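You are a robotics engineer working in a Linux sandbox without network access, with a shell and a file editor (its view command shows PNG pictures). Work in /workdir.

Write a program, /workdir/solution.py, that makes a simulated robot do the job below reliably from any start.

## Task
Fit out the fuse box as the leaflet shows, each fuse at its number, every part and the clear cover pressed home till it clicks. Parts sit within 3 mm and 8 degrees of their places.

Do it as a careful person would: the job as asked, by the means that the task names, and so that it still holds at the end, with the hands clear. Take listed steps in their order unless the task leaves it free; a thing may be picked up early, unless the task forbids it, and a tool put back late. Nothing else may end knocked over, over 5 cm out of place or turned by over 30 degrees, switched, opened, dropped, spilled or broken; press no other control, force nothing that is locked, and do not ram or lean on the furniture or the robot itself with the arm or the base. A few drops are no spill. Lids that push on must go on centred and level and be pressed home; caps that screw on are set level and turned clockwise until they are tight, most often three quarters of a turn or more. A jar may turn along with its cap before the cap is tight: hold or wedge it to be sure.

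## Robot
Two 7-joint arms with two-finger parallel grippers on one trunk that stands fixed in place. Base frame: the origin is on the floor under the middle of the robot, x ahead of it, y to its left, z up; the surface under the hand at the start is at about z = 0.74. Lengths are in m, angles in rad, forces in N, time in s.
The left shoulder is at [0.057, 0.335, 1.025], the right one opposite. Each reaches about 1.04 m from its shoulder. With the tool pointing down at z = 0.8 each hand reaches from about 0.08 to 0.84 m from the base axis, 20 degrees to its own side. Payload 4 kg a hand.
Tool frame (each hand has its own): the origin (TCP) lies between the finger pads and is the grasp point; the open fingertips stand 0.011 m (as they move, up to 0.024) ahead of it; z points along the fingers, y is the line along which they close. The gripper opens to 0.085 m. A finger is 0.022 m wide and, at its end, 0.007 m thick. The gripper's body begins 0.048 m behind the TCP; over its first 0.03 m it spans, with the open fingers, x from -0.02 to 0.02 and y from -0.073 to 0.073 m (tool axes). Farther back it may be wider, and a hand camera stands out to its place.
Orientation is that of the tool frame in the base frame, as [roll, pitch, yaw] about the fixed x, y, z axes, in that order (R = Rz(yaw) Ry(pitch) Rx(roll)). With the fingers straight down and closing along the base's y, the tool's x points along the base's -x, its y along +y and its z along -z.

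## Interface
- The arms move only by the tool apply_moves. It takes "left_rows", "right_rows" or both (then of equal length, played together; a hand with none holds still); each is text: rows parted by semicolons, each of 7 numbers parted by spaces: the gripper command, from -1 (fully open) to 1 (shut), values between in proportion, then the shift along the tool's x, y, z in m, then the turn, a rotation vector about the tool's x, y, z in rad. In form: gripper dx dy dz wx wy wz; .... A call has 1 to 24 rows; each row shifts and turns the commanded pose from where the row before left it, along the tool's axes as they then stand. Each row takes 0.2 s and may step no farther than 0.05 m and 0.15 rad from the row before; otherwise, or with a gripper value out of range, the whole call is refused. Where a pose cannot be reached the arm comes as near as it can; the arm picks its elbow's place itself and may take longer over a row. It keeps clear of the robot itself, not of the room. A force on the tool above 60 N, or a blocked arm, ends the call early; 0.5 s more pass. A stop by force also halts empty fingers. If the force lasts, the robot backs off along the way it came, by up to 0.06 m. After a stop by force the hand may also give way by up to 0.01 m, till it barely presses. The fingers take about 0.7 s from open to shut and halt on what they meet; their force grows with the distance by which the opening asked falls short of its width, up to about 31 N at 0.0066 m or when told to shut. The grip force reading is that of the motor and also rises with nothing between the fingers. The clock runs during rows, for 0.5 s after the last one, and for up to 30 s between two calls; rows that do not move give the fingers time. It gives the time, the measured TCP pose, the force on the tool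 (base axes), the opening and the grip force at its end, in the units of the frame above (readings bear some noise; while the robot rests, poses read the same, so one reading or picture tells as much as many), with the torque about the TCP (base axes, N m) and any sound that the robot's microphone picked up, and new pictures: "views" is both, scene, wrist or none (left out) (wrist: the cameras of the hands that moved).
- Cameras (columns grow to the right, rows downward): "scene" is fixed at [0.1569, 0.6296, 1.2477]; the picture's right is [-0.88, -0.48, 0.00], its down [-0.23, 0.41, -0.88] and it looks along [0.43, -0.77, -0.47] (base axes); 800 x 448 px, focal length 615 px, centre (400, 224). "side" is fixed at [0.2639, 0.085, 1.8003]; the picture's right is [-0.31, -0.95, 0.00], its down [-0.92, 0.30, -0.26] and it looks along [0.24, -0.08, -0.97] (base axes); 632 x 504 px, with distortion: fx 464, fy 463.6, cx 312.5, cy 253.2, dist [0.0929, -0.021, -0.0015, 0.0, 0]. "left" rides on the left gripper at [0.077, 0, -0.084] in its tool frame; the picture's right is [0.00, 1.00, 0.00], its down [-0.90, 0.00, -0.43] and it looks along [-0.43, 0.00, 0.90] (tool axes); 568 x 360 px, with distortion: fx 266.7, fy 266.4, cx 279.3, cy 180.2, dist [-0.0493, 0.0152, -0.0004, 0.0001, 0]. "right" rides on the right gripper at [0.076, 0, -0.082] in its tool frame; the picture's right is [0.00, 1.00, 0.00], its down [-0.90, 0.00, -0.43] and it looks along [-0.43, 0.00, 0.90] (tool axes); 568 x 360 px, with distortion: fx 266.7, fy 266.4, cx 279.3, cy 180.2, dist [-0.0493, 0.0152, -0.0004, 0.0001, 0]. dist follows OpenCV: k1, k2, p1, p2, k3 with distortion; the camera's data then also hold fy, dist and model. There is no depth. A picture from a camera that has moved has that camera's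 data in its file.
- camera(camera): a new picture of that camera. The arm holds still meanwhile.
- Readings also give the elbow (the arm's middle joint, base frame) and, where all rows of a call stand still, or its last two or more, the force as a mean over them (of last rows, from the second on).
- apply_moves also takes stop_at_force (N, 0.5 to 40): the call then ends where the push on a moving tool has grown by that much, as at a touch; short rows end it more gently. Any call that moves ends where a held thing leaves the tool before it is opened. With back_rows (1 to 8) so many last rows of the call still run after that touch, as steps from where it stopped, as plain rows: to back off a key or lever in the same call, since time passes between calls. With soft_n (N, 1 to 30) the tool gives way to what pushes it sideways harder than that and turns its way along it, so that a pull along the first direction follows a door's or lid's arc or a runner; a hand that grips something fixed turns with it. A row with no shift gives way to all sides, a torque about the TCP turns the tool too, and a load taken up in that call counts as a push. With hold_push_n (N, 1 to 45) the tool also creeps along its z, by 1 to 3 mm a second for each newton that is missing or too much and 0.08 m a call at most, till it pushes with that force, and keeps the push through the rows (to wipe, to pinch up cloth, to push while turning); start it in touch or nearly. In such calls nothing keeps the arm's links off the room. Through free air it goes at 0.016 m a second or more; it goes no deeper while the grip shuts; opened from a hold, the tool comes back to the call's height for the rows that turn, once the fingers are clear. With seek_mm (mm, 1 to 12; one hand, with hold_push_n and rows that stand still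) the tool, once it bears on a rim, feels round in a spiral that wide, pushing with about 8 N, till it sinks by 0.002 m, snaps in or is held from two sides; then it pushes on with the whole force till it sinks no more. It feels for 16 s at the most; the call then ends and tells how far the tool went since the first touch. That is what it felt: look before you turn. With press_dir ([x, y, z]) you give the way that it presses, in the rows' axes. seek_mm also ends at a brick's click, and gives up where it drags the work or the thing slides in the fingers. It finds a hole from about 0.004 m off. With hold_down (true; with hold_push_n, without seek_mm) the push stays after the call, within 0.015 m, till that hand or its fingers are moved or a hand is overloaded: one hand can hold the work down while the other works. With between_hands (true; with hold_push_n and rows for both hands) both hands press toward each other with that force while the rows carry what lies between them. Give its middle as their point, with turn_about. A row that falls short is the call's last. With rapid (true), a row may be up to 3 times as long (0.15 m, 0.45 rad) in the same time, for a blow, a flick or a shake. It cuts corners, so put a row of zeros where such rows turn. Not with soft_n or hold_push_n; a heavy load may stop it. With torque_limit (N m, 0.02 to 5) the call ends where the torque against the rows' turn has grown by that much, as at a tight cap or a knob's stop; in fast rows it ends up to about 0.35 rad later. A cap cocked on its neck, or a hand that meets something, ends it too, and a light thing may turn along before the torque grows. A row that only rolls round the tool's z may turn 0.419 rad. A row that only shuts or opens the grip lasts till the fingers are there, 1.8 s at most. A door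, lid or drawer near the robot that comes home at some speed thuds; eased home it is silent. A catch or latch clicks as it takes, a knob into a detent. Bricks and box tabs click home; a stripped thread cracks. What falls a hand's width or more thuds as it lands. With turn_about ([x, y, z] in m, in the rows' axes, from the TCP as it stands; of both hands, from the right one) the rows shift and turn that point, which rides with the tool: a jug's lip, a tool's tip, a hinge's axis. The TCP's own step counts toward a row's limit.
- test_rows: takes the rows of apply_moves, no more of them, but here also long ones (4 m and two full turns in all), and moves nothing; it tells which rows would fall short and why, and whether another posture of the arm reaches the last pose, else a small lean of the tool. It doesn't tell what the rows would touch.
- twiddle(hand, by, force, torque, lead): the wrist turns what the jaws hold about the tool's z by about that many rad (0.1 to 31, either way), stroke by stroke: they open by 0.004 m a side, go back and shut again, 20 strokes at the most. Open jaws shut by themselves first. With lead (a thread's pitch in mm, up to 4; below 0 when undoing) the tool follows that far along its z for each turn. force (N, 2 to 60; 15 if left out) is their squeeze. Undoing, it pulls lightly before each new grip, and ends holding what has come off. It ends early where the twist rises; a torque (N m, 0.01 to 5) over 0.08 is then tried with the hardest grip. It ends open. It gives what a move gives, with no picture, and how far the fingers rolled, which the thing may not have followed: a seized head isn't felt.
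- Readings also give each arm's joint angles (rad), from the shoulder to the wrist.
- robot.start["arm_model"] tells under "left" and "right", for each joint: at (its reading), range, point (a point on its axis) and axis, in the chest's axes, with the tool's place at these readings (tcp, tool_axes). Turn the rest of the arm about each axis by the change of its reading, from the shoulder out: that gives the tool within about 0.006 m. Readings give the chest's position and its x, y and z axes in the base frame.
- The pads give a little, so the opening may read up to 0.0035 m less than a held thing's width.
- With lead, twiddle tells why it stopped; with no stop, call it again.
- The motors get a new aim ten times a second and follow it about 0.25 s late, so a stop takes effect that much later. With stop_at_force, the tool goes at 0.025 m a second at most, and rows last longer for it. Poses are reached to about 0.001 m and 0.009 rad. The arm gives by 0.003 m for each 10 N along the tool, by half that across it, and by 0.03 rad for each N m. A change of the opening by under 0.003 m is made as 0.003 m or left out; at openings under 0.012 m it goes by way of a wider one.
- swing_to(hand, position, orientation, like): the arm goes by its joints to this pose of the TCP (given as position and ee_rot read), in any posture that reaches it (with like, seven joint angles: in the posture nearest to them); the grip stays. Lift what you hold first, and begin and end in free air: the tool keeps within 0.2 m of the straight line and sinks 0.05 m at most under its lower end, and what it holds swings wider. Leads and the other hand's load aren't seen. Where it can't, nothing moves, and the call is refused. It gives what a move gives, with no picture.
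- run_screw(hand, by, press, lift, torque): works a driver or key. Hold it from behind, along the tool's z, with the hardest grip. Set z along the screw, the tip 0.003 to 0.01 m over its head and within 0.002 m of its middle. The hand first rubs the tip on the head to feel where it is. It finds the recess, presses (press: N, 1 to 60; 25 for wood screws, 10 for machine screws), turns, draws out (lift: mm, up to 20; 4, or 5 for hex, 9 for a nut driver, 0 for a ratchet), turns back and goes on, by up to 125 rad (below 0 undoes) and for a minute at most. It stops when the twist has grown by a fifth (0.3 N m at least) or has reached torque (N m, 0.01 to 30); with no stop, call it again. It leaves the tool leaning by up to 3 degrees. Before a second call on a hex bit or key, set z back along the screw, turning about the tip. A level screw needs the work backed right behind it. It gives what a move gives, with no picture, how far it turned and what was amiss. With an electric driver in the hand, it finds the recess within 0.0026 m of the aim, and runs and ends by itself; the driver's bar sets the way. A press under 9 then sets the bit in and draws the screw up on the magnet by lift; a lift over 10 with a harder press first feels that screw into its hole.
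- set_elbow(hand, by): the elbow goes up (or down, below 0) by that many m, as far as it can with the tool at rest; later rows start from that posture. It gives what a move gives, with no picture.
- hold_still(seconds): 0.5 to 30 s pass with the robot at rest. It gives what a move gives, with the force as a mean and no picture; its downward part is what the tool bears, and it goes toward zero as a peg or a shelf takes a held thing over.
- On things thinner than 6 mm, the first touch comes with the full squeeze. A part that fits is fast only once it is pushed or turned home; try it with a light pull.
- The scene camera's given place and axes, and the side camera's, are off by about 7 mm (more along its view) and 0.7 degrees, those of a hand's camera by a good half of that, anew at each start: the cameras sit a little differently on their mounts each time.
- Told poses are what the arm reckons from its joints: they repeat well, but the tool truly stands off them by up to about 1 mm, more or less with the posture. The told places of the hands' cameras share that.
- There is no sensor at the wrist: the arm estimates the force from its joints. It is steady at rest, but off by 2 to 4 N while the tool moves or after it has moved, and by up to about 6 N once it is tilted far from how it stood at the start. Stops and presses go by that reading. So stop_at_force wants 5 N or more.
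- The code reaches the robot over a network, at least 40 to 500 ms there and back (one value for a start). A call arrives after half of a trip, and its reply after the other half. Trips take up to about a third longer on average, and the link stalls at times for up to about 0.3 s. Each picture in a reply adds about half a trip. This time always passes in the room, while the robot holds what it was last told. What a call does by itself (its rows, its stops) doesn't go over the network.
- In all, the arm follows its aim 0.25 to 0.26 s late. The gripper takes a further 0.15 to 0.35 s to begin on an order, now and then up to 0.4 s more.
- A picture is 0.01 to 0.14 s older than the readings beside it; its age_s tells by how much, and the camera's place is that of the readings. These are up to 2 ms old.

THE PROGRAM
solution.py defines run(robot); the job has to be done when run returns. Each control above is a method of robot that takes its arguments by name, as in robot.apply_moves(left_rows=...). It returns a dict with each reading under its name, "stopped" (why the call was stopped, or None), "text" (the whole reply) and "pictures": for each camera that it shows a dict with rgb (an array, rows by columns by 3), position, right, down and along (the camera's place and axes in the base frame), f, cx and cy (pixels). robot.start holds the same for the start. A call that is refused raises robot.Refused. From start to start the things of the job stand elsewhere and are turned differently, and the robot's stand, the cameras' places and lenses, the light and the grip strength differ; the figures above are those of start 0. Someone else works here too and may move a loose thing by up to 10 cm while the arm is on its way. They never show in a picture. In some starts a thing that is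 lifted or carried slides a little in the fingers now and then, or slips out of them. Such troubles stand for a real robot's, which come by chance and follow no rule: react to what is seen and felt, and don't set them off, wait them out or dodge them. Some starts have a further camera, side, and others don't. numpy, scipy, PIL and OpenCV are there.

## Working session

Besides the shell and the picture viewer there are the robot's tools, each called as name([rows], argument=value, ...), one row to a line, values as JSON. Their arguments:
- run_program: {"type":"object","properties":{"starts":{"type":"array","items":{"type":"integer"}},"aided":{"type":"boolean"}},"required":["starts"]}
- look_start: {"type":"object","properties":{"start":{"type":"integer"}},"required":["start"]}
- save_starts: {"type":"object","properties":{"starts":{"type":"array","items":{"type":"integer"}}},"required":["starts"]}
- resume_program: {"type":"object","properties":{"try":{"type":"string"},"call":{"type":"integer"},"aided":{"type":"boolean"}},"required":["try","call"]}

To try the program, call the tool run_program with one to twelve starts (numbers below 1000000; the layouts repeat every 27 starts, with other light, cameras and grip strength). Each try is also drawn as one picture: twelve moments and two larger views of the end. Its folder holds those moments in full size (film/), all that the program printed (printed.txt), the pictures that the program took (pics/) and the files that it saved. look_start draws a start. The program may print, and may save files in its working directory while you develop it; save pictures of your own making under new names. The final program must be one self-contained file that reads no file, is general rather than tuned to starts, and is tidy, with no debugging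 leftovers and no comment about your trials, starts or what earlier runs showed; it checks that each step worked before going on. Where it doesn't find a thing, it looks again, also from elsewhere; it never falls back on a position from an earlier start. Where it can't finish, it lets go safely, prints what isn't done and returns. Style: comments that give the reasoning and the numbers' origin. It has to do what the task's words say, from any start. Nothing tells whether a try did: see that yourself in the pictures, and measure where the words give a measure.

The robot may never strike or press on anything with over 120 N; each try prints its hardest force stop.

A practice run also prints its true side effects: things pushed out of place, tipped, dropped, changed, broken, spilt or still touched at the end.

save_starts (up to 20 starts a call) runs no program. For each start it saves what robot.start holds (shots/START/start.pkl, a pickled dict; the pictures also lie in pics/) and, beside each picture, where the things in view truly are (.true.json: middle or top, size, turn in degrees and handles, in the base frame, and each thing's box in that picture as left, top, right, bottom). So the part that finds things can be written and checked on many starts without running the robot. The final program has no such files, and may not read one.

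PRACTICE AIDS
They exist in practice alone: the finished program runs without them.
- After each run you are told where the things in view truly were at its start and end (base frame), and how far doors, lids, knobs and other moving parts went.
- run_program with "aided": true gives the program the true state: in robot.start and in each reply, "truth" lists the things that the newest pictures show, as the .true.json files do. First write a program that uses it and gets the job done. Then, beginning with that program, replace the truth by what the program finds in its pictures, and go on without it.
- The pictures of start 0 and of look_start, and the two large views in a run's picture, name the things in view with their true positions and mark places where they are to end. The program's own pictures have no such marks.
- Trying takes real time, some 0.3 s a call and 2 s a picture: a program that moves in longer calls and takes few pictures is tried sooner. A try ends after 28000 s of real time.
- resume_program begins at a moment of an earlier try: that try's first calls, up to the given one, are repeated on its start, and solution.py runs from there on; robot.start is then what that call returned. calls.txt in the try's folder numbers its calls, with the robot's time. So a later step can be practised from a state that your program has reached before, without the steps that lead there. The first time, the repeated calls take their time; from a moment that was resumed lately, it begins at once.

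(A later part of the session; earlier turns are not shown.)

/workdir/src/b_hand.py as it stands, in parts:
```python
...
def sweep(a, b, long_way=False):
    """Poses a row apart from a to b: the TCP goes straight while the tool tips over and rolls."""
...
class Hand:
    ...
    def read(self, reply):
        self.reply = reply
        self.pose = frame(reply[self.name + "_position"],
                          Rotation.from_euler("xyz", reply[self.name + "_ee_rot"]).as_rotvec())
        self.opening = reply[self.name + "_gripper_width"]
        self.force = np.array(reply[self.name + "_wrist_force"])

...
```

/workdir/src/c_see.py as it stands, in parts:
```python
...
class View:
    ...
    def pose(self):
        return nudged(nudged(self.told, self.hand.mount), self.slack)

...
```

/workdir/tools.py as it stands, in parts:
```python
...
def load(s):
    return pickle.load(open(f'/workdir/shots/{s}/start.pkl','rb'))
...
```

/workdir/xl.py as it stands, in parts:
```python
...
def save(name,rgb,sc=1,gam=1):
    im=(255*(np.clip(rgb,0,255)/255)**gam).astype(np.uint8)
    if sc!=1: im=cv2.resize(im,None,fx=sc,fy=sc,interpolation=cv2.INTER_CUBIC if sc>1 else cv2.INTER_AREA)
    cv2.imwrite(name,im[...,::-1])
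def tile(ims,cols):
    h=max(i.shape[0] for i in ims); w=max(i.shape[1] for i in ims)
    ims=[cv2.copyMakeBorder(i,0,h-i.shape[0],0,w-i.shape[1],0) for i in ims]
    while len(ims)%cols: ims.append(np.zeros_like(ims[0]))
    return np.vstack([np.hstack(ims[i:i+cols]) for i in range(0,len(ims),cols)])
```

```bash
cd /workdir && ls && cat build.sh && wc -l src/*.py xl.py solution.py
```

```text
__pycache__
ba.py
build.sh
core.py
explib.py
mont.py
old
pics
runs
shots
solution.py
src
start0
t1.py
t2.py
t3.py
t4.py
t_cal.py
tmp
tools.py
vis.py
xl.py
#!/bin/bash
cd /workdir; cat src/*.py > core.py
  123 src/a_base.py
  151 src/b_hand.py
  157 src/c_see.py
   18 src/d_box.py
   28 xl.py
   25 solution.py
  502 total
```

```bash
cd /workdir && cat src/a_base.py src/b_hand.py
```

```text
import itertools

import cv2
import numpy as np
from scipy.ndimage import map_coordinates
from scipy.spatial.transform import Rotation

MM = 0.001
DEG = np.pi / 180
X, Y, Z = np.eye(3)


# ---------------------------------------------------------------- geometry

def frame(at=(0, 0, 0), turn=(0, 0, 0)):
    """A 4 x 4 pose from a place and a rotation vector, or many poses from many of them."""
    at, turn = np.broadcast_arrays(np.array(at, float), np.array(turn, float))
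    pose = np.tile(np.eye(4), (*at.shape[:-1], 1, 1))
    pose[..., :3, :3] = Rotation.from_rotvec(turn.reshape(-1, 3).copy()).as_matrix().reshape(*at.shape, 3)
    pose[..., :3, 3] = at
    return pose


def inverse(pose):
    return np.linalg.inv(pose)


def place(pose, points):
    return np.asarray(points) @ pose[:3, :3].T + pose[:3, 3]


def turn_of(pose):
    return Rotation.from_matrix(pose[:3, :3]).as_rotvec()


def shifted(pose, by):
    return frame(by) @ pose


def nudged(pose, step):
    """The pose after a small step in its own axes: three shifts in mm, three turns in mrad."""
    return pose @ frame(step[..., :3] * MM, step[..., 3:] * MM)


def apart(a, b):
    """Distance and angle between two poses."""
    return np.linalg.norm(a[:3, 3] - b[:3, 3]), np.linalg.norm(turn_of(inverse(a) @ b))


def between(a, b, share):
    pose = a @ frame(turn=turn_of(inverse(a) @ b) * share)
    pose[:3, 3] = a[:3, 3] + (b[:3, 3] - a[:3, 3]) * share
    return pose


def unit(vectors):
    return vectors / np.maximum(np.linalg.norm(vectors, axis=-1, keepdims=True), 1e-12)


def grid(*axes):
    """All combinations of the values, one to a row."""
    return np.array(list(itertools.product(*axes)), float)


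class Shape:
    """A set of cuboids: the poses of their middles and their half sizes."""

    def __init__(self, poses=(), halves=()):
        self.poses, self.halves = np.reshape(poses, (-1, 4, 4)), np.reshape(halves, (-1, 3))

    @classmethod
    def spans(cls, *cuboids):
        """From the ranges of x, y and z of each cuboid, in mm."""
        low, high = np.moveaxis(np.sort(cuboids) * MM, -1, 0)
        return cls(frame((low + high) / 2), (high - low) / 2)

    def __add__(self, other):
        return Shape(np.r_[self.poses, other.poses], np.r_[self.halves, other.halves])

    def moved(self, pose):
        """The shape at this pose, or its copies at these poses."""
        poses = np.reshape(pose, (-1, 1, 4, 4))
        return Shape(poses @ self.poses, np.tile(self.halves, (len(poses), 1)))

    def grown(self, by):
        return Shape(self.poses, self.halves + by)

    def corners(self):
        local = grid(*[(-1, 1)] * 3) * self.halves[:, None]
        return (local @ self.poses[:, :3, :3].transpose(0, 2, 1) + self.poses[:, None, :3, 3]).reshape(-1, 3)

    def depths(self, eye, rays):
        """How far along each ray from the eye each cuboid begins (infinite where the ray misses it)."""
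        turns = self.poses[:, :3, :3].transpose(0, 2, 1)
        start = (turns @ (eye - self.poses[:, :3, 3])[..., None]).astype(np.float32)
        slow = 1 / (turns.astype(np.float32) @ np.float32(rays).T + np.float32(1e-12))
        middle, half = -start * slow, np.abs(self.halves[..., None].astype(np.float32) * slow)
        enter, leave = (middle - half).max(1), (middle + half).min(1)
        return np.where((enter < leave) & (leave > 0), enter, np.inf)

    def hides(self, points, eye):
        """Whether the shape stands between the eye and each point."""
        return (self.depths(eye, points - eye) < 1).any(0)

    def gaps(self, poses, other, far=0.03):
        """For each pose of this shape its gap to the other, up to far; below 0 where they overlap.
        It is the widest gap along the 15 axes that can part two cuboids."""
        own = self.moved(poses)
        reach, other_reach = ((np.abs(s.poses[:, :3, :3]) @ s.halves[..., None])[..., 0] for s in (own, other))
        offsets = other.poses[:, :3, 3] - own.poses[:, None, :3, 3]
        i, j = np.nonzero((np.abs(offsets) < reach[:, None] + other_reach + far).all(-1))
        back = own.poses[i, :3, :3].transpose(0, 2, 1)
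        turn, t = back @ other.poses[j, :3, :3], back @ offsets[i, j][..., None]
        a, b, size = own.halves[i][:, :, None], other.halves[j][:, None], np.abs(turn)
        p, q = [1, 2, 0], [2, 0, 1]
        faces = np.abs(t) - a - (size * b).sum(2, keepdims=True)
        other_faces = np.abs((t * turn).sum(1, keepdims=True)) - b - (size * a).sum(1, keepdims=True)
        edges = (np.abs(t[:, q] * turn[:, p] - t[:, p] * turn[:, q]) - a[:, p] * size[:, q] - a[:, q] * size[:, p]
                 - b[..., p] * size[..., q] - b[..., q] * size[..., p])
        edges = np.where(size < 0.999, edges / np.sqrt(np.maximum(1 - turn ** 2, 1e-6)), -np.inf)
        gaps = np.full(len(own.poses) // len(self.poses), far)
        np.minimum.at(gaps, i // len(self.poses), np.maximum(np.maximum(faces, other_faces), edges).max((1, 2)))
        return gaps


# ---------------------------------------------------------------- the robot

FULL_OPENING = 0.085
ROW_SHIFT, ROW_TURN = 0.048, 0.148      # just inside the limits of one row
WRIST_TO_TCP, ARM_REACH = 0.3095, (0.30, 0.722)      # from the arm model; the reach is shoulder to wrist
CAMERA = frame((0.0765, 0, -0.083), -Y * 25.5 * DEG)     # in the tool frame; its z is the line of sight
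PAD_HALF_WIDTH = 0.011


def pointing_down(at, yaw=0.0, lean=0.0):
    """A tool pose. Yaw 0 has the camera on the robot's side; a lean above 0 tips the hand toward
    its camera, so that the camera sinks."""
    return frame(at, Z * yaw) @ frame(turn=Y * (np.pi - lean))


def looking_at(target, distance, yaw, lean):
    """The tool pose whose camera has the target in the middle of its picture."""
    tool = pointing_down((0, 0, 0), yaw, lean)
    return shifted(tool, target - place(tool @ CAMERA, Z * distance))


def tip_reach(opening):
    """How far the fingertips stand ahead of the TCP. Each finger rides on a 57.5 mm link, which
    gives the 11 mm (open) and 24 mm (shut) of the data sheet."""
    return np.sqrt(0.0575 ** 2 - (opening / 2 - 0.0056) ** 2) - 0.033


def finger_shape(opening, narrowest=None):
    """The room that the fingers take between two openings, measured in pictures from the other hand."""
    narrowest = opening if narrowest is None else narrowest
    inner, outer, tip = narrowest / 2 / MM, opening / 2 / MM, tip_reach(narrowest) / MM
    links = [(11, 0, 7.5, -38, 0), (8, 7, 13, -38, -5), (14, 0, 14, -55, -28), (18, 0, 34, -65, -40)]
    return Shape.spans(*[((-x, x), (side * (inner + y0), side * (outer + y1)), (tip + z0, tip + z1))
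                         for x, y0, y1, z0, z1 in links for side in (-1, 1)],
                       *[((-20, 20), (side * inner, side * 75), (-95, tip - 62)) for side in (-1, 1)])


HAND_BODY = Shape.spans(((-20, 20), (-42, 42), (-100, -48)),        # palm
                        ((-38, 38), (-38, 38), (-310, -98)),        # wrist
                        ((-57, -30), (-18, 18), (-120, -79)),       # plug
                        ((38, 82), (-46, 46), (-163, -138)),        # the arm's own sensor head
                        ((61, 99), (-20, 20), (-117, -83)))         # camera


def sweep(a, b, long_way=False):
    """Poses a row apart from a to b: the TCP goes straight while the tool tips over and rolls."""
    axis = np.cross(a[:3, 2], b[:3, 2])
    tip = unit(axis) * np.arctan2(np.linalg.norm(axis), a[:3, 2] @ b[:3, 2])
    roll = turn_of(inverse(frame(turn=tip) @ a) @ b)[2]
    roll -= long_way * np.copysign(2 * np.pi, roll)
    count = int(max(np.hypot(roll, np.linalg.norm(tip)) / ROW_TURN, apart(a, b)[0] / ROW_SHIFT) * 1.01) + 1
    shares = np.arange(1, count + 1)[:, None] / count
    poses = frame(turn=tip * shares) @ a @ frame(turn=Z * roll * shares)
    poses[:, :3, 3] = a[:3, 3] + (b[:3, 3] - a[:3, 3]) * shares
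    return list(poses)


class Hand:
    """One arm with its gripper and camera."""

    def __init__(self, robot, name):
        self.robot, self.name = robot, name
        self.side = 1 if name == "left" else -1
        self.shoulder = np.array([0.057, 0.335 * self.side, 1.025])
        self.rest = pointing_down((0.42, 0.5 * self.side, 1.0), -90 * DEG)       # clear of the other arm's work
        self.easy_joints = list(robot.start[name + "_joint angles"])
        self.mount = np.zeros(6)        # the camera's true pose against its told one
        self.asked = FULL_OPENING
        self.load = Shape()             # what it holds, in the tool frame
        self.read(robot.start)

    def read(self, reply):
        self.reply = reply
        self.pose = frame(reply[self.name + "_position"],
                          Rotation.from_euler("xyz", reply[self.name + "_ee_rot"]).as_rotvec())
        self.opening = reply[self.name + "_gripper_width"]
        self.force = np.array(reply[self.name + "_wrist_force"])

    def shape(self):
        return finger_shape(max(self.opening, self.asked), min(self.opening, self.asked)) + HAND_BODY + self.load

    def in_reach(self, poses):
        span = np.linalg.norm(poses[..., :3, 3] - poses[..., :3, 2] * WRIST_TO_TCP - self.shoulder, axis=-1)
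        return (ARM_REACH[0] < span) & (span < ARM_REACH[1])

    def rows(self, poses):
        """The rows that lead from the measured pose through these poses."""
        grip = np.clip(1 - 2 * self.asked / FULL_OPENING, -1, 1)
        steps = inverse(np.array([self.pose, *poses[:-1]])) @ poses
        return [" ".join(f"{value:.6f}" for value in (grip, *step[:3, 3], *turn_of(step))) for step in steps]

    def move(self, *goals, opening=None, step=ROW_SHIFT, **options):
        """Goes through the goals in straight lines. Gives False if the robot stopped early."""
        self.asked = self.asked if opening is None else opening
        poses = [self.pose]
        for goal in goals or [self.pose]:
            last = poses[-1]
            count = int(max(np.divide(apart(last, goal), (step, ROW_TURN)))) + 1
            poses += [between(last, goal, (k + 1) / count) for k in range(count)]
        rows = self.rows(poses[1:])
        for first in range(0, len(rows), 24):
            self.read(self.robot.apply_moves(**{self.name + "_rows": "; ".join(rows[first:first + 24])}, **options))
            if self.reply["stopped"]:
                return False
        return True

    def can_follow(self, path):
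        """Asks the robot whether its joints allow the path."""
        picks = np.unique(np.linspace(0, len(path) - 1, 24).round().astype(int))
        rows = "; ".join(self.rows([path[k] for k in picks]))
        return "every row is in reach" in self.robot.test_rows(**{self.name + "_rows": rows})["text"]

    def paths(self, goal, obstacles):
        """Ways to the goal that clear the obstacles, for either way of rolling the lowest one."""
        shape = self.shape()
        # The arm lags and cuts corners, so it gets 20 mm of room wherever its ends have as much.
        room = shape.gaps([self.pose, goal], obstacles, 0.021).min() - MM
        for long_way in (False, True):
            for height in (0, 0.83, 0.87, 0.93, 1.0):
                up, over = (shifted(pose, Z * max(0, height - pose[2, 3])) for pose in (self.pose, goal))
                path = sweep(up, over, long_way)
                path = sweep(self.pose, up) * (up[2, 3] > self.pose[2, 3]) + path
                path = path + sweep(over, goal) * (over[2, 3] > goal[2, 3])
                if shape.gaps(path, obstacles, 0.021).min() >= room:
                    yield path
                    break

    def reach(self, goal, obstacles, opening=None):
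        """Takes the first clear path that the joints allow. Gives whether the hand arrived."""
        self.asked = self.asked if opening is None else opening
        path = next((path for path in self.paths(goal, obstacles) if self.can_follow(path)), None)
        if path is None or not self.move(*path):
            return False
        distance, angle = apart(self.pose, goal)
        return distance < 0.012 and angle < 0.06

    def unwind(self, obstacles):
        """Brings a twisted arm back to the posture that it started in, high above the table."""
        high = shifted(self.pose, np.array([0.42, 0.3 * self.side, 1.02]) - self.pose[:3, 3])
        if not self.reach(high, obstacles):
            self.move(shifted(self.pose, (-0.05, 0, max(0, 0.95 - self.pose[2, 3]))))
        try:
            self.read(self.robot.swing_to(hand=self.name, position=high[:3, 3].tolist(),
                                          orientation=[np.pi, 0, np.pi], like=self.easy_joints))
        except self.robot.Refused:
            pass

    def look(self):
        return View(self.robot.camera(camera=self.name)["pictures"][self.name], self)
```

```bash
cd /workdir && cat src/c_see.py src/d_box.py xl.py solution.py mont.py
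```

```text
# ---------------------------------------------------------------- pictures

class View:
    """A picture from a hand's camera, with the lens and the pose that belong to it."""

    def __init__(self, picture, hand):
        self.rgb = picture["rgb"].astype(np.float32)
        self.size = np.array(self.rgb.shape[1::-1])
        self.focal = np.array([picture["f"], picture.get("fy", picture["f"])])
        self.centre = np.array([picture["cx"], picture["cy"]])
        self.dist = np.array(picture.get("dist", np.zeros(5)), float)
        axes = np.transpose([picture["right"], picture["down"], picture["along"]])
        self.told = frame(picture["position"], Rotation.from_matrix(axes).as_rotvec())
        self.hand, self.tool = hand, hand.pose
        self.fingers = finger_shape(hand.opening).grown(0.7 * MM).moved(hand.pose)
        self.slack = np.zeros(6)    # how far the arm truly stood off its told pose

    @property
    def pose(self):
        return nudged(nudged(self.told, self.hand.mount), self.slack)

    @property
    def eye(self):
        return self.pose[:3, 3]

    def pixels(self, points):
        local = place(inverse(self.pose), points)
        # Points behind the camera or far out of view are kept out of the picture.
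        flat = np.clip(local[..., :2] / np.maximum(local[..., 2:], 1e-6), -2, 2)
        x, y = flat[..., 0], flat[..., 1]
        k1, k2, p1, p2, k3 = self.dist
        r2 = x * x + y * y
        swell = 1 + r2 * (k1 + r2 * (k2 + r2 * k3))
        bent = np.stack([x * swell + 2 * p1 * x * y + p2 * (r2 + 2 * x * x),
                         y * swell + 2 * p2 * x * y + p1 * (r2 + 2 * y * y)], -1)
        return bent * self.focal + self.centre

    def on_level(self, pixels, z):
        """Where the rays of these pixels meet the level plane at height z."""
        flat = (np.reshape(pixels, (-1, 1, 2)) - self.centre) / self.focal
        flat = cv2.undistortPoints(flat, np.eye(3), self.dist).reshape(-1, 2)
        rays = np.c_[flat, np.ones(len(flat))] @ self.pose[:3, :3].T
        return self.eye + rays * ((z - self.eye[2]) / np.minimum(rays[:, 2:], -1e-3))

    def sees(self, points, screen=Shape(), border=6):
        """Whether each point is in the picture and hidden neither by this hand nor by the screen."""
        pixels = self.pixels(points)
        inside = ((pixels > border) & (pixels < self.size - 1 - border)).all(-1)
        return inside & ~(self.fingers + screen).hides(points, self.eye)

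    def colours(self, pixels):
        rows, columns = pixels[..., 1], pixels[..., 0]
        return np.stack([map_coordinates(self.rgb[..., k], [rows, columns], order=1, mode="nearest")
                         for k in range(3)], -1)


class Edges:
    """Points on a model's edges, each with the edge's direction, the way out of the model, and
    whether it is brighter (1) or darker (-1) inside than outside (0: not known)."""

    def __init__(self, table):
        self.table = np.reshape(table, (-1, 10))
        self.points, self.along, self.out = self.table[:, :3], self.table[:, 3:6], self.table[:, 6:9]
        self.sign = self.table[:, 9]

    @staticmethod
    def line(a, b, out, sign=0, pitch=1.5 * MM):
        # The last 0.8 mm at each end are left out, since the blur rounds the corners.
        length = np.linalg.norm(b - a)
        count = int(np.clip((length - 1.6 * MM) / pitch + 1, 1, 24))
        along = (b - a) / length
        steps = ((np.arange(count) + 0.5) / count - 0.5) * max(length - 1.6 * MM, 0)
        return [np.r_[(a + b) / 2 + along * step, along, out, sign] for step in steps]

    @classmethod
    def rim(cls, x, y, z, half_x, half_y, sign):
        """A level rectangle, in mm."""
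        middle, rows = np.array([x, y, z]) * MM, []
        for out, reach, along in ((X, half_x, Y * half_y), (Y, half_y, X * half_x)):
            for side in (-1, 1):
                at = middle + side * out * reach * MM
                rows += cls.line(at - along * MM, at + along * MM, side * out, sign, 3 * MM)
        return rows

    def only(self, keep):
        return Edges(self.table[keep])

    def in_picture(self, view, pose):
        """Pixel and outward normal of each point."""
        pixels, ahead, outside = view.pixels(place(pose, [self.points, self.points + self.along * MM,
                                                          self.points + self.out * MM]))
        normals = unit(ahead - pixels)[:, ::-1] * (-1, 1)
        return pixels, normals * np.where(((outside - pixels) * normals).sum(1) < 0, -1, 1)[:, None]


def steps_across(view, pixels, normals, sign, offsets):
    """How sharply the colour changes across each edge point, at these offsets (pixels) from it."""
    spots = pixels[:, None] + normals[:, None] * offsets[:, None]
    across = normals[:, None] * 0.75
    along = across[..., ::-1] * (-1, 1)
    change = sum(view.colours(spots - across + k * along) - view.colours(spots + across + k * along)
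                 for k in (-1, 0, 1)) / 3
    grey = change.mean(-1)
    # Hue counts double where the sign isn't known: shadows change the brightness alone.
    either = np.sqrt(grey ** 2 + 4 * change.var(-1))
    return np.where(sign[:, None] == 0, either, grey * sign[:, None])


def snap(view, pose, edges, reach):
    """Moves each edge point to the sharpest step within reach (pixels). Gives the points, the
    pixels found, their normals and a weight that is 0 where no step shows."""
    pixels, normals = edges.in_picture(view, pose)
    offsets = np.arange(-reach, reach + 0.01, 0.25)
    steps = steps_across(view, pixels, normals, edges.sign, offsets)
    steps = cv2.GaussianBlur(steps, (9, 1), 2, borderType=cv2.BORDER_REPLICATE) if len(steps) else steps
    peaks = (steps[:, 1:-1] >= steps[:, :-2]) & (steps[:, 1:-1] > steps[:, 2:])
    liked = peaks * steps[:, 1:-1] * np.exp(-0.5 * (offsets[1:-1] / reach) ** 2)
    best, rows = liked.argmax(1) + 1, np.arange(len(steps))
    before, top, after = (steps[rows, best + k] for k in (-1, 0, 1))
    fine = np.clip(0.5 * (before - after) / np.minimum(before - 2 * top + after, -1e-6), -1, 1)
    weight = np.clip((top - 2) / 8, 0, 1) * (liked.max(1) > 0)      # grain is about 2 grey levels
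    return edges.points, pixels + normals * (offsets[best] + 0.25 * fine)[:, None], normals, weight


def adjust(sightings, unknowns, spreads, reaches):
    """Fits the unknowns (arrays, changed in place) to the edges in the pictures.

    sightings() lists (view, function that gives the model's pose, edges). Each unknown is drawn
    toward 0 by its spread. Gives, for each sighting, the share of its edge points that fit."""
    spreads = np.concatenate(spreads).astype(float)
    slots = [(array, k) for array in unknowns for k in range(len(array))]
    for reach in reaches:
        found = [(view, pose, snap(view, pose(), edges, reach)) for view, pose, edges in sightings()]
        weight = np.concatenate([marks[3] for _, _, marks in found])

        def misses():
            return np.concatenate([((view.pixels(place(pose(), points)) - pixels) * normals).sum(1)
                                   for view, pose, (points, pixels, normals, _) in found])

        miss, slope = misses(), []
        for array, k in slots:
            array[k] += 0.01
            slope.append((misses() - miss) / 0.01)
            array[k] -= 0.01
        slope, now, step = np.transpose(slope), np.concatenate(unknowns), np.zeros(len(slots))
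        for width in reach / np.array([2, 3, 4, 5]):
            # Neighbouring points err together, so each counts as good to one pixel only.
            trust = weight / (1 + ((miss + slope @ step) / width) ** 2)
            step = -np.linalg.solve(slope.T @ (slope * trust[:, None]) + np.diag(spreads ** -2),
                                    slope.T @ (trust * miss) + now / spreads ** 2)
        for (array, k), change in zip(slots, step):
            array[k] += change
    good = (np.abs(misses()) < 0.7) & (weight > 0.2)
    ends = np.cumsum([len(marks[3]) for _, _, marks in found])
    return [part.mean() if len(part) else 0.0 for part in np.split(good, ends[:-1])]


# ---------------------------------------------------------------- the fuse box

# Sizes in mm, measured in close pictures. The box's frame has its origin in the middle of the top
# of the fuse block, x toward the relays and y toward the 30 A end.
TABLE_BELOW = 31 * MM
FUSE_SLOTS = [(0, 56 - 16 * k, 0) for k in range(8)]
RELAY_SOCKETS = [(68, 56 - 36 * k, 6) for k in range(4)]
FLASHER_SLOT, IGNITER_SOCKET, DIODE_SLOT = (68, -94, 2), (36, -146, 5), (0, -98, 0)
PLATE = Shape.spans(((-39, 111), (-192, 108), (-31, -21)))
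# Each socket: the middle of its top, and the half sizes of its outside and of its hole.
SOCKETS = ([((0, 0, 0), (12.35, 64.35), None)] + [(at, None, (8.5, 1.7)) for at in FUSE_SLOTS]
           + [(at, (14.65, 10.9), (12.0, 8.35)) for at in RELAY_SOCKETS]
           + [(FLASHER_SLOT, (15.35, 15.35), (9.9, 1.65)), (IGNITER_SOCKET, (21.3, 12.3), (15.9, 7.3)),
              (DIODE_SLOT, (12.35, 8.3), (8.5, 1.7))])
BOX_EDGES = Edges([row for at, *halves in SOCKETS for half, sign in zip(halves, (1, -1)) if half
                   for row in Edges.rim(*at, *half, sign)])
# experiment helpers on top of core
from core import *
import pickle,time,os,glob,json
np.set_printoptions(suppress=True,precision=2,linewidth=170)
def shot(h,tag):
    pic=h.robot.camera(camera=h.name)['pictures'][h.name]
    pickle.dump(dict(pic=pic,p=h.pose[:3,3],R=h.pose[:3,:3],w=h.opening,hand=h.name),open(tag+'.pkl','wb'))
    return View(pic,h)
class H:
    def __init__(s,name='right',mount=None): s.name=name; s.mount=np.zeros(6) if mount is None else np.array(mount,float)
def mk(f,hs):
    d=pickle.load(open(f,'rb')); h=hs[d['hand']] if isinstance(hs,dict) else hs
    h.pose=np.eye(4); h.pose[:3,:3]=d['R']; h.pose[:3,3]=d['p']; h.opening=d['w']; v=View(d['pic'],h); v.file=f; return v
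def truth(s):
    T={}
    for f in glob.glob(f'/workdir/shots/{s}/pics/*.true.json'):
        for t in json.load(open(f))['things']: T[(t['name'],tuple(t['centre']))]=t
    return list(T.values())
def start_no(): return int(os.getcwd().split('start')[-1])
def save(name,rgb,sc=1,gam=1):
    im=(255*(np.clip(rgb,0,255)/255)**gam).astype(np.uint8)
    if sc!=1: im=cv2.resize(im,None,fx=sc,fy=sc,interpolation=cv2.INTER_CUBIC if sc>1 else cv2.INTER_AREA)
    cv2.imwrite(name,im[...,::-1])
def tile(ims,cols):
    h=max(i.shape[0] for i in ims); w=max(i.shape[1] for i in ims)
    ims=[cv2.copyMakeBorder(i,0,h-i.shape[0],0,w-i.shape[1],0) for i in ims]
    while len(ims)%cols: ims.append(np.zeros_like(ims[0]))
    return np.vstack([np.hstack(ims[i:i+cols]) for i in range(0,len(ims),cols)])
import sys; sys.path.insert(0,'/workdir')
from xl import *
OB=Shape.spans(((200,1100),(-700,700),(700,775)))
def go(h,T,tag):
    c=h.reply['clock']
    if not h.reach(T,OB):
        print('fail',tag,h.reply['text'][-150:].replace('\n','|')); h.unwind(OB)
        if not h.reach(T,OB): print('fail again',tag); return
    open('log.txt','a').write(f"{tag} {h.reply['clock']-c:.1f} {np.array(h.reply[h.name+'_joint angles'])}\n")
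    shot(h,tag)
def run(robot):
    L=Hand(robot,'left'); R=Hand(robot,'right'); L.reach(shifted(L.pose,(0,.25,-.05)),OB)
    T=truth(start_no())
    for h,views in ((R,[(.40,-.50,.3,0,-20),(.40,-.22,.3,0,-20),(.57,-.06,.26,0,-5),(.57,-.06,.2,-90,-45),(.57,-.06,.2,-180,-30),(.57,-.06,.2,-270,20),(.73,-.18,.3,-180,-22),(.73,-.5,.3,-180,-22)]),
                    (L,[(.40,.36,.3,0,-20),(.40,.08,.3,0,-20),(.57,-.02,.26,0,-5),(.57,-.02,.2,-90,5),(.57,-.02,.2,-180,-30),(.73,.08,.3,-180,-22),(.73,.36,.3,-180,-22)])):
        for k,(x,y,d,yaw,lean) in enumerate(views):
            go(h,looking_at(np.array([x,y,.74 if d==.3 else .77]),d,yaw*DEG,lean*DEG),f'sv_{h.name[0]}{k}')
        mine=sorted([(i,t) for i,t in enumerate(T) if (t['centre'][1]>0)==(h is L)],key=lambda e:e[1]['centre'][0])
        for j,(yaw,lean) in enumerate([(-180,-22),(-90,10 if h is L else -45)]):
            for i,t in mine[::-1 if j==0 else 1]:
                c=np.array(t['centre']); far=c[0]>.74
                g=looking_at(c,.19 if far or 'cover' in t['name'] else .16,yaw*DEG,(lean-(20 if far and j==0 else 0))*DEG)
                g=shifted(g,(min(0,.74-g[0,3]),0,max(0,.835-g[2,3])))
                go(h,g,f'p{i:02d}_{j}')
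        h.reach(h.rest,OB)
import sys,cv2,numpy as np
# usage: mont.py out cols scale [flip] files...
out,cols,sc=sys.argv[1],int(sys.argv[2]),float(sys.argv[3]); fs=sys.argv[4:]
flip=False; crop=None
if fs[0]=='flip': flip=True; fs=fs[1:]
if fs[0].startswith('crop='): crop=list(map(int,fs[0][5:].split(','))); fs=fs[1:]
ims=[]
for f in fs:
    im=cv2.imread(f)
    if crop: im=im[crop[1]:crop[3],crop[0]:crop[2]]
    if flip: im=im[::-1,::-1]
    im=cv2.resize(im,None,fx=sc,fy=sc,interpolation=cv2.INTER_CUBIC if sc>1 else cv2.INTER_AREA)
    cv2.putText(im,f.split('/')[-1][:-4],(4,14),0,0.5,(0,255,255),1); ims.append(im)
h=max(i.shape[0] for i in ims); w=max(i.shape[1] for i in ims)
ims=[cv2.copyMakeBorder(i,0,h-i.shape[0],0,w-i.shape[1],0) for i in ims]
while len(ims)%cols: ims.append(np.zeros_like(ims[0]))
cv2.imwrite(out,np.vstack([np.hstack(ims[i:i+cols]) for i in range(0,len(ims),cols)]))
```

```bash
cd /workdir && python3 - <<'E'
import re
s=open('src/b_hand.py').read()
s=s.replace("""                path = sweep(up, over, long_way)
                path = sweep(self.pose, up) * (up[2, 3] > self.pose[2, 3]) + path
                path = path + sweep(over, goal) * (over[2, 3] > goal[2, 3])
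""","""                rise = sweep(self.pose, up) if height > self.pose[2, 3] else []
                sink = sweep(over, goal) if height > goal[2, 3] else []
                path = rise + sweep(up, over, long_way) + sink
""")
open('src/b_hand.py','w').write(s)
E
./build.sh; ls runs | tail -15; du -sh runs; df -h /workdir | tail -1
```

```text
020_start0
021_start0
022_start0
023_start1
023_start10
023_start11
023_start14
023_start15
023_start2
023_start20
023_start23
023_start26
023_start6
023_start7
023_start9
316M	runs
/dev/vda        252G  1.9G   80G   3% /
```

run_program(starts=[1])

```text
start 1: the program ran to its end; ended at 120 s after 157 calls; force stops 0; side effects: none; picture: runs/024_start1/film.png
truly, at the start (base frame, m): green thirty amp fuse middle [0.694, 0.281, 0.743], turned 175.0 degrees; blue fifteen amp fuse middle [0.47, 0.099, 0.743], turned -76.0 degrees; red ten amp fuse middle [0.585, 0.132, 0.743], turned -179.0 degrees; orange five amp fuse middle [0.423, 0.266, 0.743], turned -60.0 degrees; yellow twenty amp fuse middle [0.428, 0.053, 0.743], turned -16.0 degrees; red ten amp fuse middle [0.476, 0.189, 0.743], turned 38.0 degrees; purple three amp fuse middle [0.628, 0.21, 0.757], turned -90.0 degrees; blue fifteen amp fuse middle [0.582, 0.294, 0.743], turned -8.0 degrees; black relay middle [0.447, -0.496, 0.747], turned 81.0 degrees; white relay middle [0.601, -0.526, 0.747], turned 10.0 degrees; white relay middle [0.792, -0.404, 0.747], turned -55.0 degrees; black relay middle [0.844, -0.351, 0.747], turned -62.0 degrees; round flasher middle [0.747, -0.173, 0.754], turned -132.0 degrees; brown diode middle [0.464, -0.161, 0.745], turned -118.0 degrees; blue igniter middle [0.727, -0.092, 0.752], turned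 78.0 degrees; clear fuse cover middle [0.706, 0.153, 0.753], turned -48.0 degrees
truly, at the end (base frame, m): green thirty amp fuse middle [0.694, 0.281, 0.743], turned 175.0 degrees; blue fifteen amp fuse middle [0.47, 0.099, 0.743], turned -76.0 degrees; red ten amp fuse middle [0.585, 0.132, 0.743], turned -179.0 degrees; orange five amp fuse middle [0.423, 0.266, 0.743], turned -60.0 degrees; yellow twenty amp fuse middle [0.428, 0.053, 0.743], turned -16.0 degrees; red ten amp fuse middle [0.476, 0.189, 0.743], turned 38.0 degrees; purple three amp fuse middle [0.628, 0.21, 0.757], turned -90.0 degrees; blue fifteen amp fuse middle [0.582, 0.294, 0.743], turned -8.0 degrees; black relay middle [0.447, -0.496, 0.747], turned 81.0 degrees; white relay middle [0.601, -0.526, 0.747], turned 10.0 degrees; white relay middle [0.792, -0.404, 0.747], turned -55.0 degrees; black relay middle [0.844, -0.351, 0.747], turned -62.0 degrees; round flasher middle [0.747, -0.173, 0.754], turned -132.0 degrees; brown diode middle [0.464, -0.161, 0.745], turned -118.0 degrees; blue igniter middle [0.727, -0.092, 0.752], turned 78.0 degrees; clear fuse cover middle [0.706, 0.153, 0.753], turned -48.0 degrees
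fail p10_1 ow a turn about the tool's z of: [5.061, -1.396]|chest position: [0.0, 0.0002, 1.0247]|chest axes: [[1.0, 0.0, 0.0], [0.0, 1.0, 0.0], [0.0, 0.0, 1.0]]
fail again p10_1
fail p11_1 293, 2.616]|right_elbow: [0.161, -0.458, 1.4128]|chest position: [0.0, 0.0001, 1.0247]|chest axes: [[1.0, 0.0, 0.0], [0.0, 1.0, 0.0], [0.0, 0.0, 1.0]]
fail again p11_1
```

```bash
cd /workdir && cat runs/024_start1/log.txt | cut -c1-70; ls runs/024_start1 | tr '\n' ' '; grep -n "test_rows\|swing" runs/024_start1/calls.txt | head -5; head -c 1200 runs/024_start1/calls.txt
```

```text
sv_r0 5.7 [-0.93  0.8  -1.04  1.52  0.63  1.58  2.93]
sv_r1 2.1 [-0.36  0.76 -1.05  1.59  0.44  1.45  2.37]
sv_r2 2.5 [ 0.08  0.91 -0.92  1.15  0.62  1.43  2.24]
sv_r3 3.9 [-0.54  1.09 -0.96  1.59  0.05  0.68  1.5 ]
sv_r4 3.2 [ 1.2   0.65  0.72  1.95 -0.38  0.26 -0.34]
sv_r5 3.5 [ 0.61  0.78  0.64  1.54 -0.92  1.09 -1.19]
sv_r6 3.2 [ 0.57  0.73  0.56  1.32 -0.39  0.82  0.01]
sv_r7 2.2 [-0.09  0.72  0.41  1.3  -0.54  0.87  0.66]
p11_0 1.9 [-0.22  0.81 -0.28  1.75 -0.78 -0.2   0.93]
p10_0 1.3 [-0.39  0.83 -0.36  1.74 -0.66 -0.15  0.93]
p12_0 1.7 [ 0.21  0.76 -0.21  1.83 -1.13 -0.38  0.93]
p14_0 2.3 [ 0.13  0.94 -0.59  1.32 -2.21 -0.8   2.1 ]
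p09_0 2.7 [-0.98  0.79 -0.82  1.83 -2.23 -0.5   2.81]
p13_0 3.3 [ 0.46  0.45 -0.15  2.28 -1.9  -0.29  1.37]
p08_0 2.6 [-0.85  0.43 -0.31  2.31 -0.77  0.12  1.34]
p08_1 3.3 [-1.11  1.05 -0.53  1.31 -0.12  1.4   2.31]
p13_1 2.3 [-0.71  0.89 -0.71  1.95 -0.4   0.64  2.08]
p09_1 2.9 [-0.81  1.35 -0.5   0.5  -0.16  1.79  2.15]
p14_1 2.9 [-0.23  1.23 -0.57  0.85 -0.28  1.15  1.71]
p12_1 1.1 [-0.33  1.29 -0.56  0.69 -0.25  1.33  1.77]
sv_l0 64.8 [-0.64  0.68 -0.94  1.64  0.44  1.45  2.73]
sv_l1 2.0 [ 0.02  0.8  -0.91  1.4   0.35  1.45  2.23]
sv_l2 1.6 [ 0.32  0.97 -0.78  0.92  0.55  1.51  2.24]
sv_l3 7.9 [ 0.67  0.83  0.27  1.2  -0.31  1.1  -1.92]
sv_l4 3.1 [ 1.06  0.67  0.34  1.75  0.43  0.43 -1.19]
sv_l5 1.7 [ 0.43  0.77 -0.01  1.14  0.21  0.89 -0.54]
sv_l6 2.7 [-0.15  0.65 -0.17  1.4   0.13  0.71 -0.04]
p15_0 2.5 [ 0.36  0.77  0.04  1.51  0.21  0.51 -0.5 ]
p00_0 2.1 [ 0.07  0.7  -0.06  1.67  0.2   0.4  -0.28]
p06_0 2.1 [ 0.31  0.61  0.06  1.86  0.21  0.31 -0.45]
p02_0 1.2 [ 0.61  0.6   0.19  1.9   0.2   0.31 -0.65]
p07_0 1.6 [ 0.07  0.53 -0.02  2.05  0.23  0.18 -0.32]
p05_0 1.5 [ 0.77  0.44  0.38  2.3   0.17  0.08 -0.62]
p01_0 1.1 [ 1.06  0.52  0.46  2.15  0.09  0.22 -0.77]
p04_0 1.1 [ 1.28  0.53  0.53  2.15  0.12  0.26 -0.95]
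p03_0 1.8 [ 0.58  0.34  0.37  2.54  0.38 -0.1  -0.62]
p03_1 3.1 [-0.03  0.47 -0.06  2.08 -0.26  0.61 -1.39]
p04_1 2.5 [ 0.54  0.56  0.    1.87 -0.26  0.63 -1.9 ]
p01_1 1.8 [ 0.39  0.59 -0.02  1.82 -0.24  0.68 -1.79]
p05_1 1.2 [ 0.17  0.56 -0.04  1.89 -0.26  0.67 -1.58]
p07_1 1.5 [-0.05  0.73 -0.01  1.53 -0.21  0.9  -1.4 ]
p02_1 1.5 [ 0.28  0.77  0.02  1.44 -0.22  0.9  -1.7 ]
p06_1 1.2 [ 0.1   0.82 -0.01  1.32 -0.21  0.99 -1.57]
p00_1 1.3 [-0.01  0.96  0.01  1.01 -0.2   1.18 -1.48]
p15_1 1.3 [ 0.17  1.01  0.03  0.9  -0.21  1.21 -1.65]
calls.txt film film.png log.txt p00_0.pkl p00_1.pkl p01_0.pkl p01_1.pkl p02_0.pkl p02_1.pkl p03_0.pkl p03_1.pkl p04_0.pkl p04_1.pkl p05_0.pkl p05_1.pkl p06_0.pkl p06_1.pkl p07_0.pkl p07_1.pkl p08_0.pkl p08_1.pkl p09_0.pkl p09_1.pkl p10_0.pkl p11_0.pkl p12_0.pkl p12_1.pkl p13_0.pkl p13_1.pkl p14_0.pkl p14_1.pkl p15_0.pkl p15_1.pkl pics printed.txt solution.py sv_l0.pkl sv_l1.pkl sv_l2.pkl sv_l3.pkl sv_l4.pkl sv_l5.pkl sv_l6.pkl sv_r0.pkl sv_r1.pkl sv_r2.pkl sv_r3.pkl sv_r4.pkl sv_r5.pkl sv_r6.pkl sv_r7.pkl 1:1 0.1 s test_rows
3:3 3.0 s test_rows
6:6 5.8 s test_rows
9:9 7.9 s test_rows
12:12 10.4 s test_rows
1 0.1 s test_rows
2 2.6 s apply_moves
3 3.0 s test_rows
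4 5.7 s apply_moves
5 5.8 s camera
6 5.8 s test_rows
7 7.8 s apply_moves
8 7.8 s camera
9 7.9 s test_rows
10 10.3 s apply_moves
11 10.3 s camera
12 10.4 s test_rows
13 14.2 s apply_moves
14 14.3 s camera
15 14.4 s test_rows
16 17.4 s apply_moves
17 17.4 s camera
18 17.6 s test_rows
19 20.9 s apply_moves
20 20.9 s camera
21 21.0 s test_rows
22 24.1 s apply_moves
23 24.1 s camera
24 24.2 s test_rows
25 26.3 s apply_moves
26 26.4 s camera
27 26.5 s test_rows
28 28.2 s apply_moves
29 28.3 s camera
30 28.4 s test_rows
31 29.5 s apply_moves
32 29.5 s camera
33 29.6 s test_rows
34 31.2 s apply_moves
35 31.2 s camera
36 31.3 s test_rows
37 33.5 s apply_moves
38 33.6 s camera
39 33.6 s test_rows
40 36.2 s apply_moves
41 36.3 s camera
42 36.4 s test_rows
43 39.5 s apply_moves
44 39.5 s camera
45 39.6 s test_rows
46 42.1 s apply_moves
47 42.1 s camera
48 42.3 s test_rows
49 45.4 s apply_moves
50 45.4 s camera
51 45.5 s test_rows
52 47.7 s apply_moves
53 47.7 s camera
54 47.8 s test_rows
55 50.6 s apply_moves
56 50.7 s camera
57 50.8 s test_rows
58 53.5 s apply_moves
59 53.6 s camera
60 53.7 s test_rows
61 54.6 s apply_moves
62 54.7 s cam
```

```bash
cd /workdir && cat > tmp/m1.py <<'E'
import sys; sys.path.insert(0,'/workdir')
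from xl import *
d=sys.argv[1]; pat=sys.argv[2]; sc=float(sys.argv[3]); cols=int(sys.argv[4])
ims=[]
for f in sorted(glob.glob(f'{d}/{pat}.pkl')):
    im=pickle.load(open(f,'rb'))['pic']['rgb'].copy()
    im=cv2.resize(im,None,fx=sc,fy=sc,interpolation=cv2.INTER_AREA)
    cv2.putText(im,os.path.basename(f)[:-4],(4,14),0,0.5,(0,255,255),1); ims.append(im)
save('/workdir/tmp/a.png',tile(ims,cols))
E
python3 tmp/m1.py runs/024_start1 'sv_*' 0.65 4
```

```text
(no output)
```

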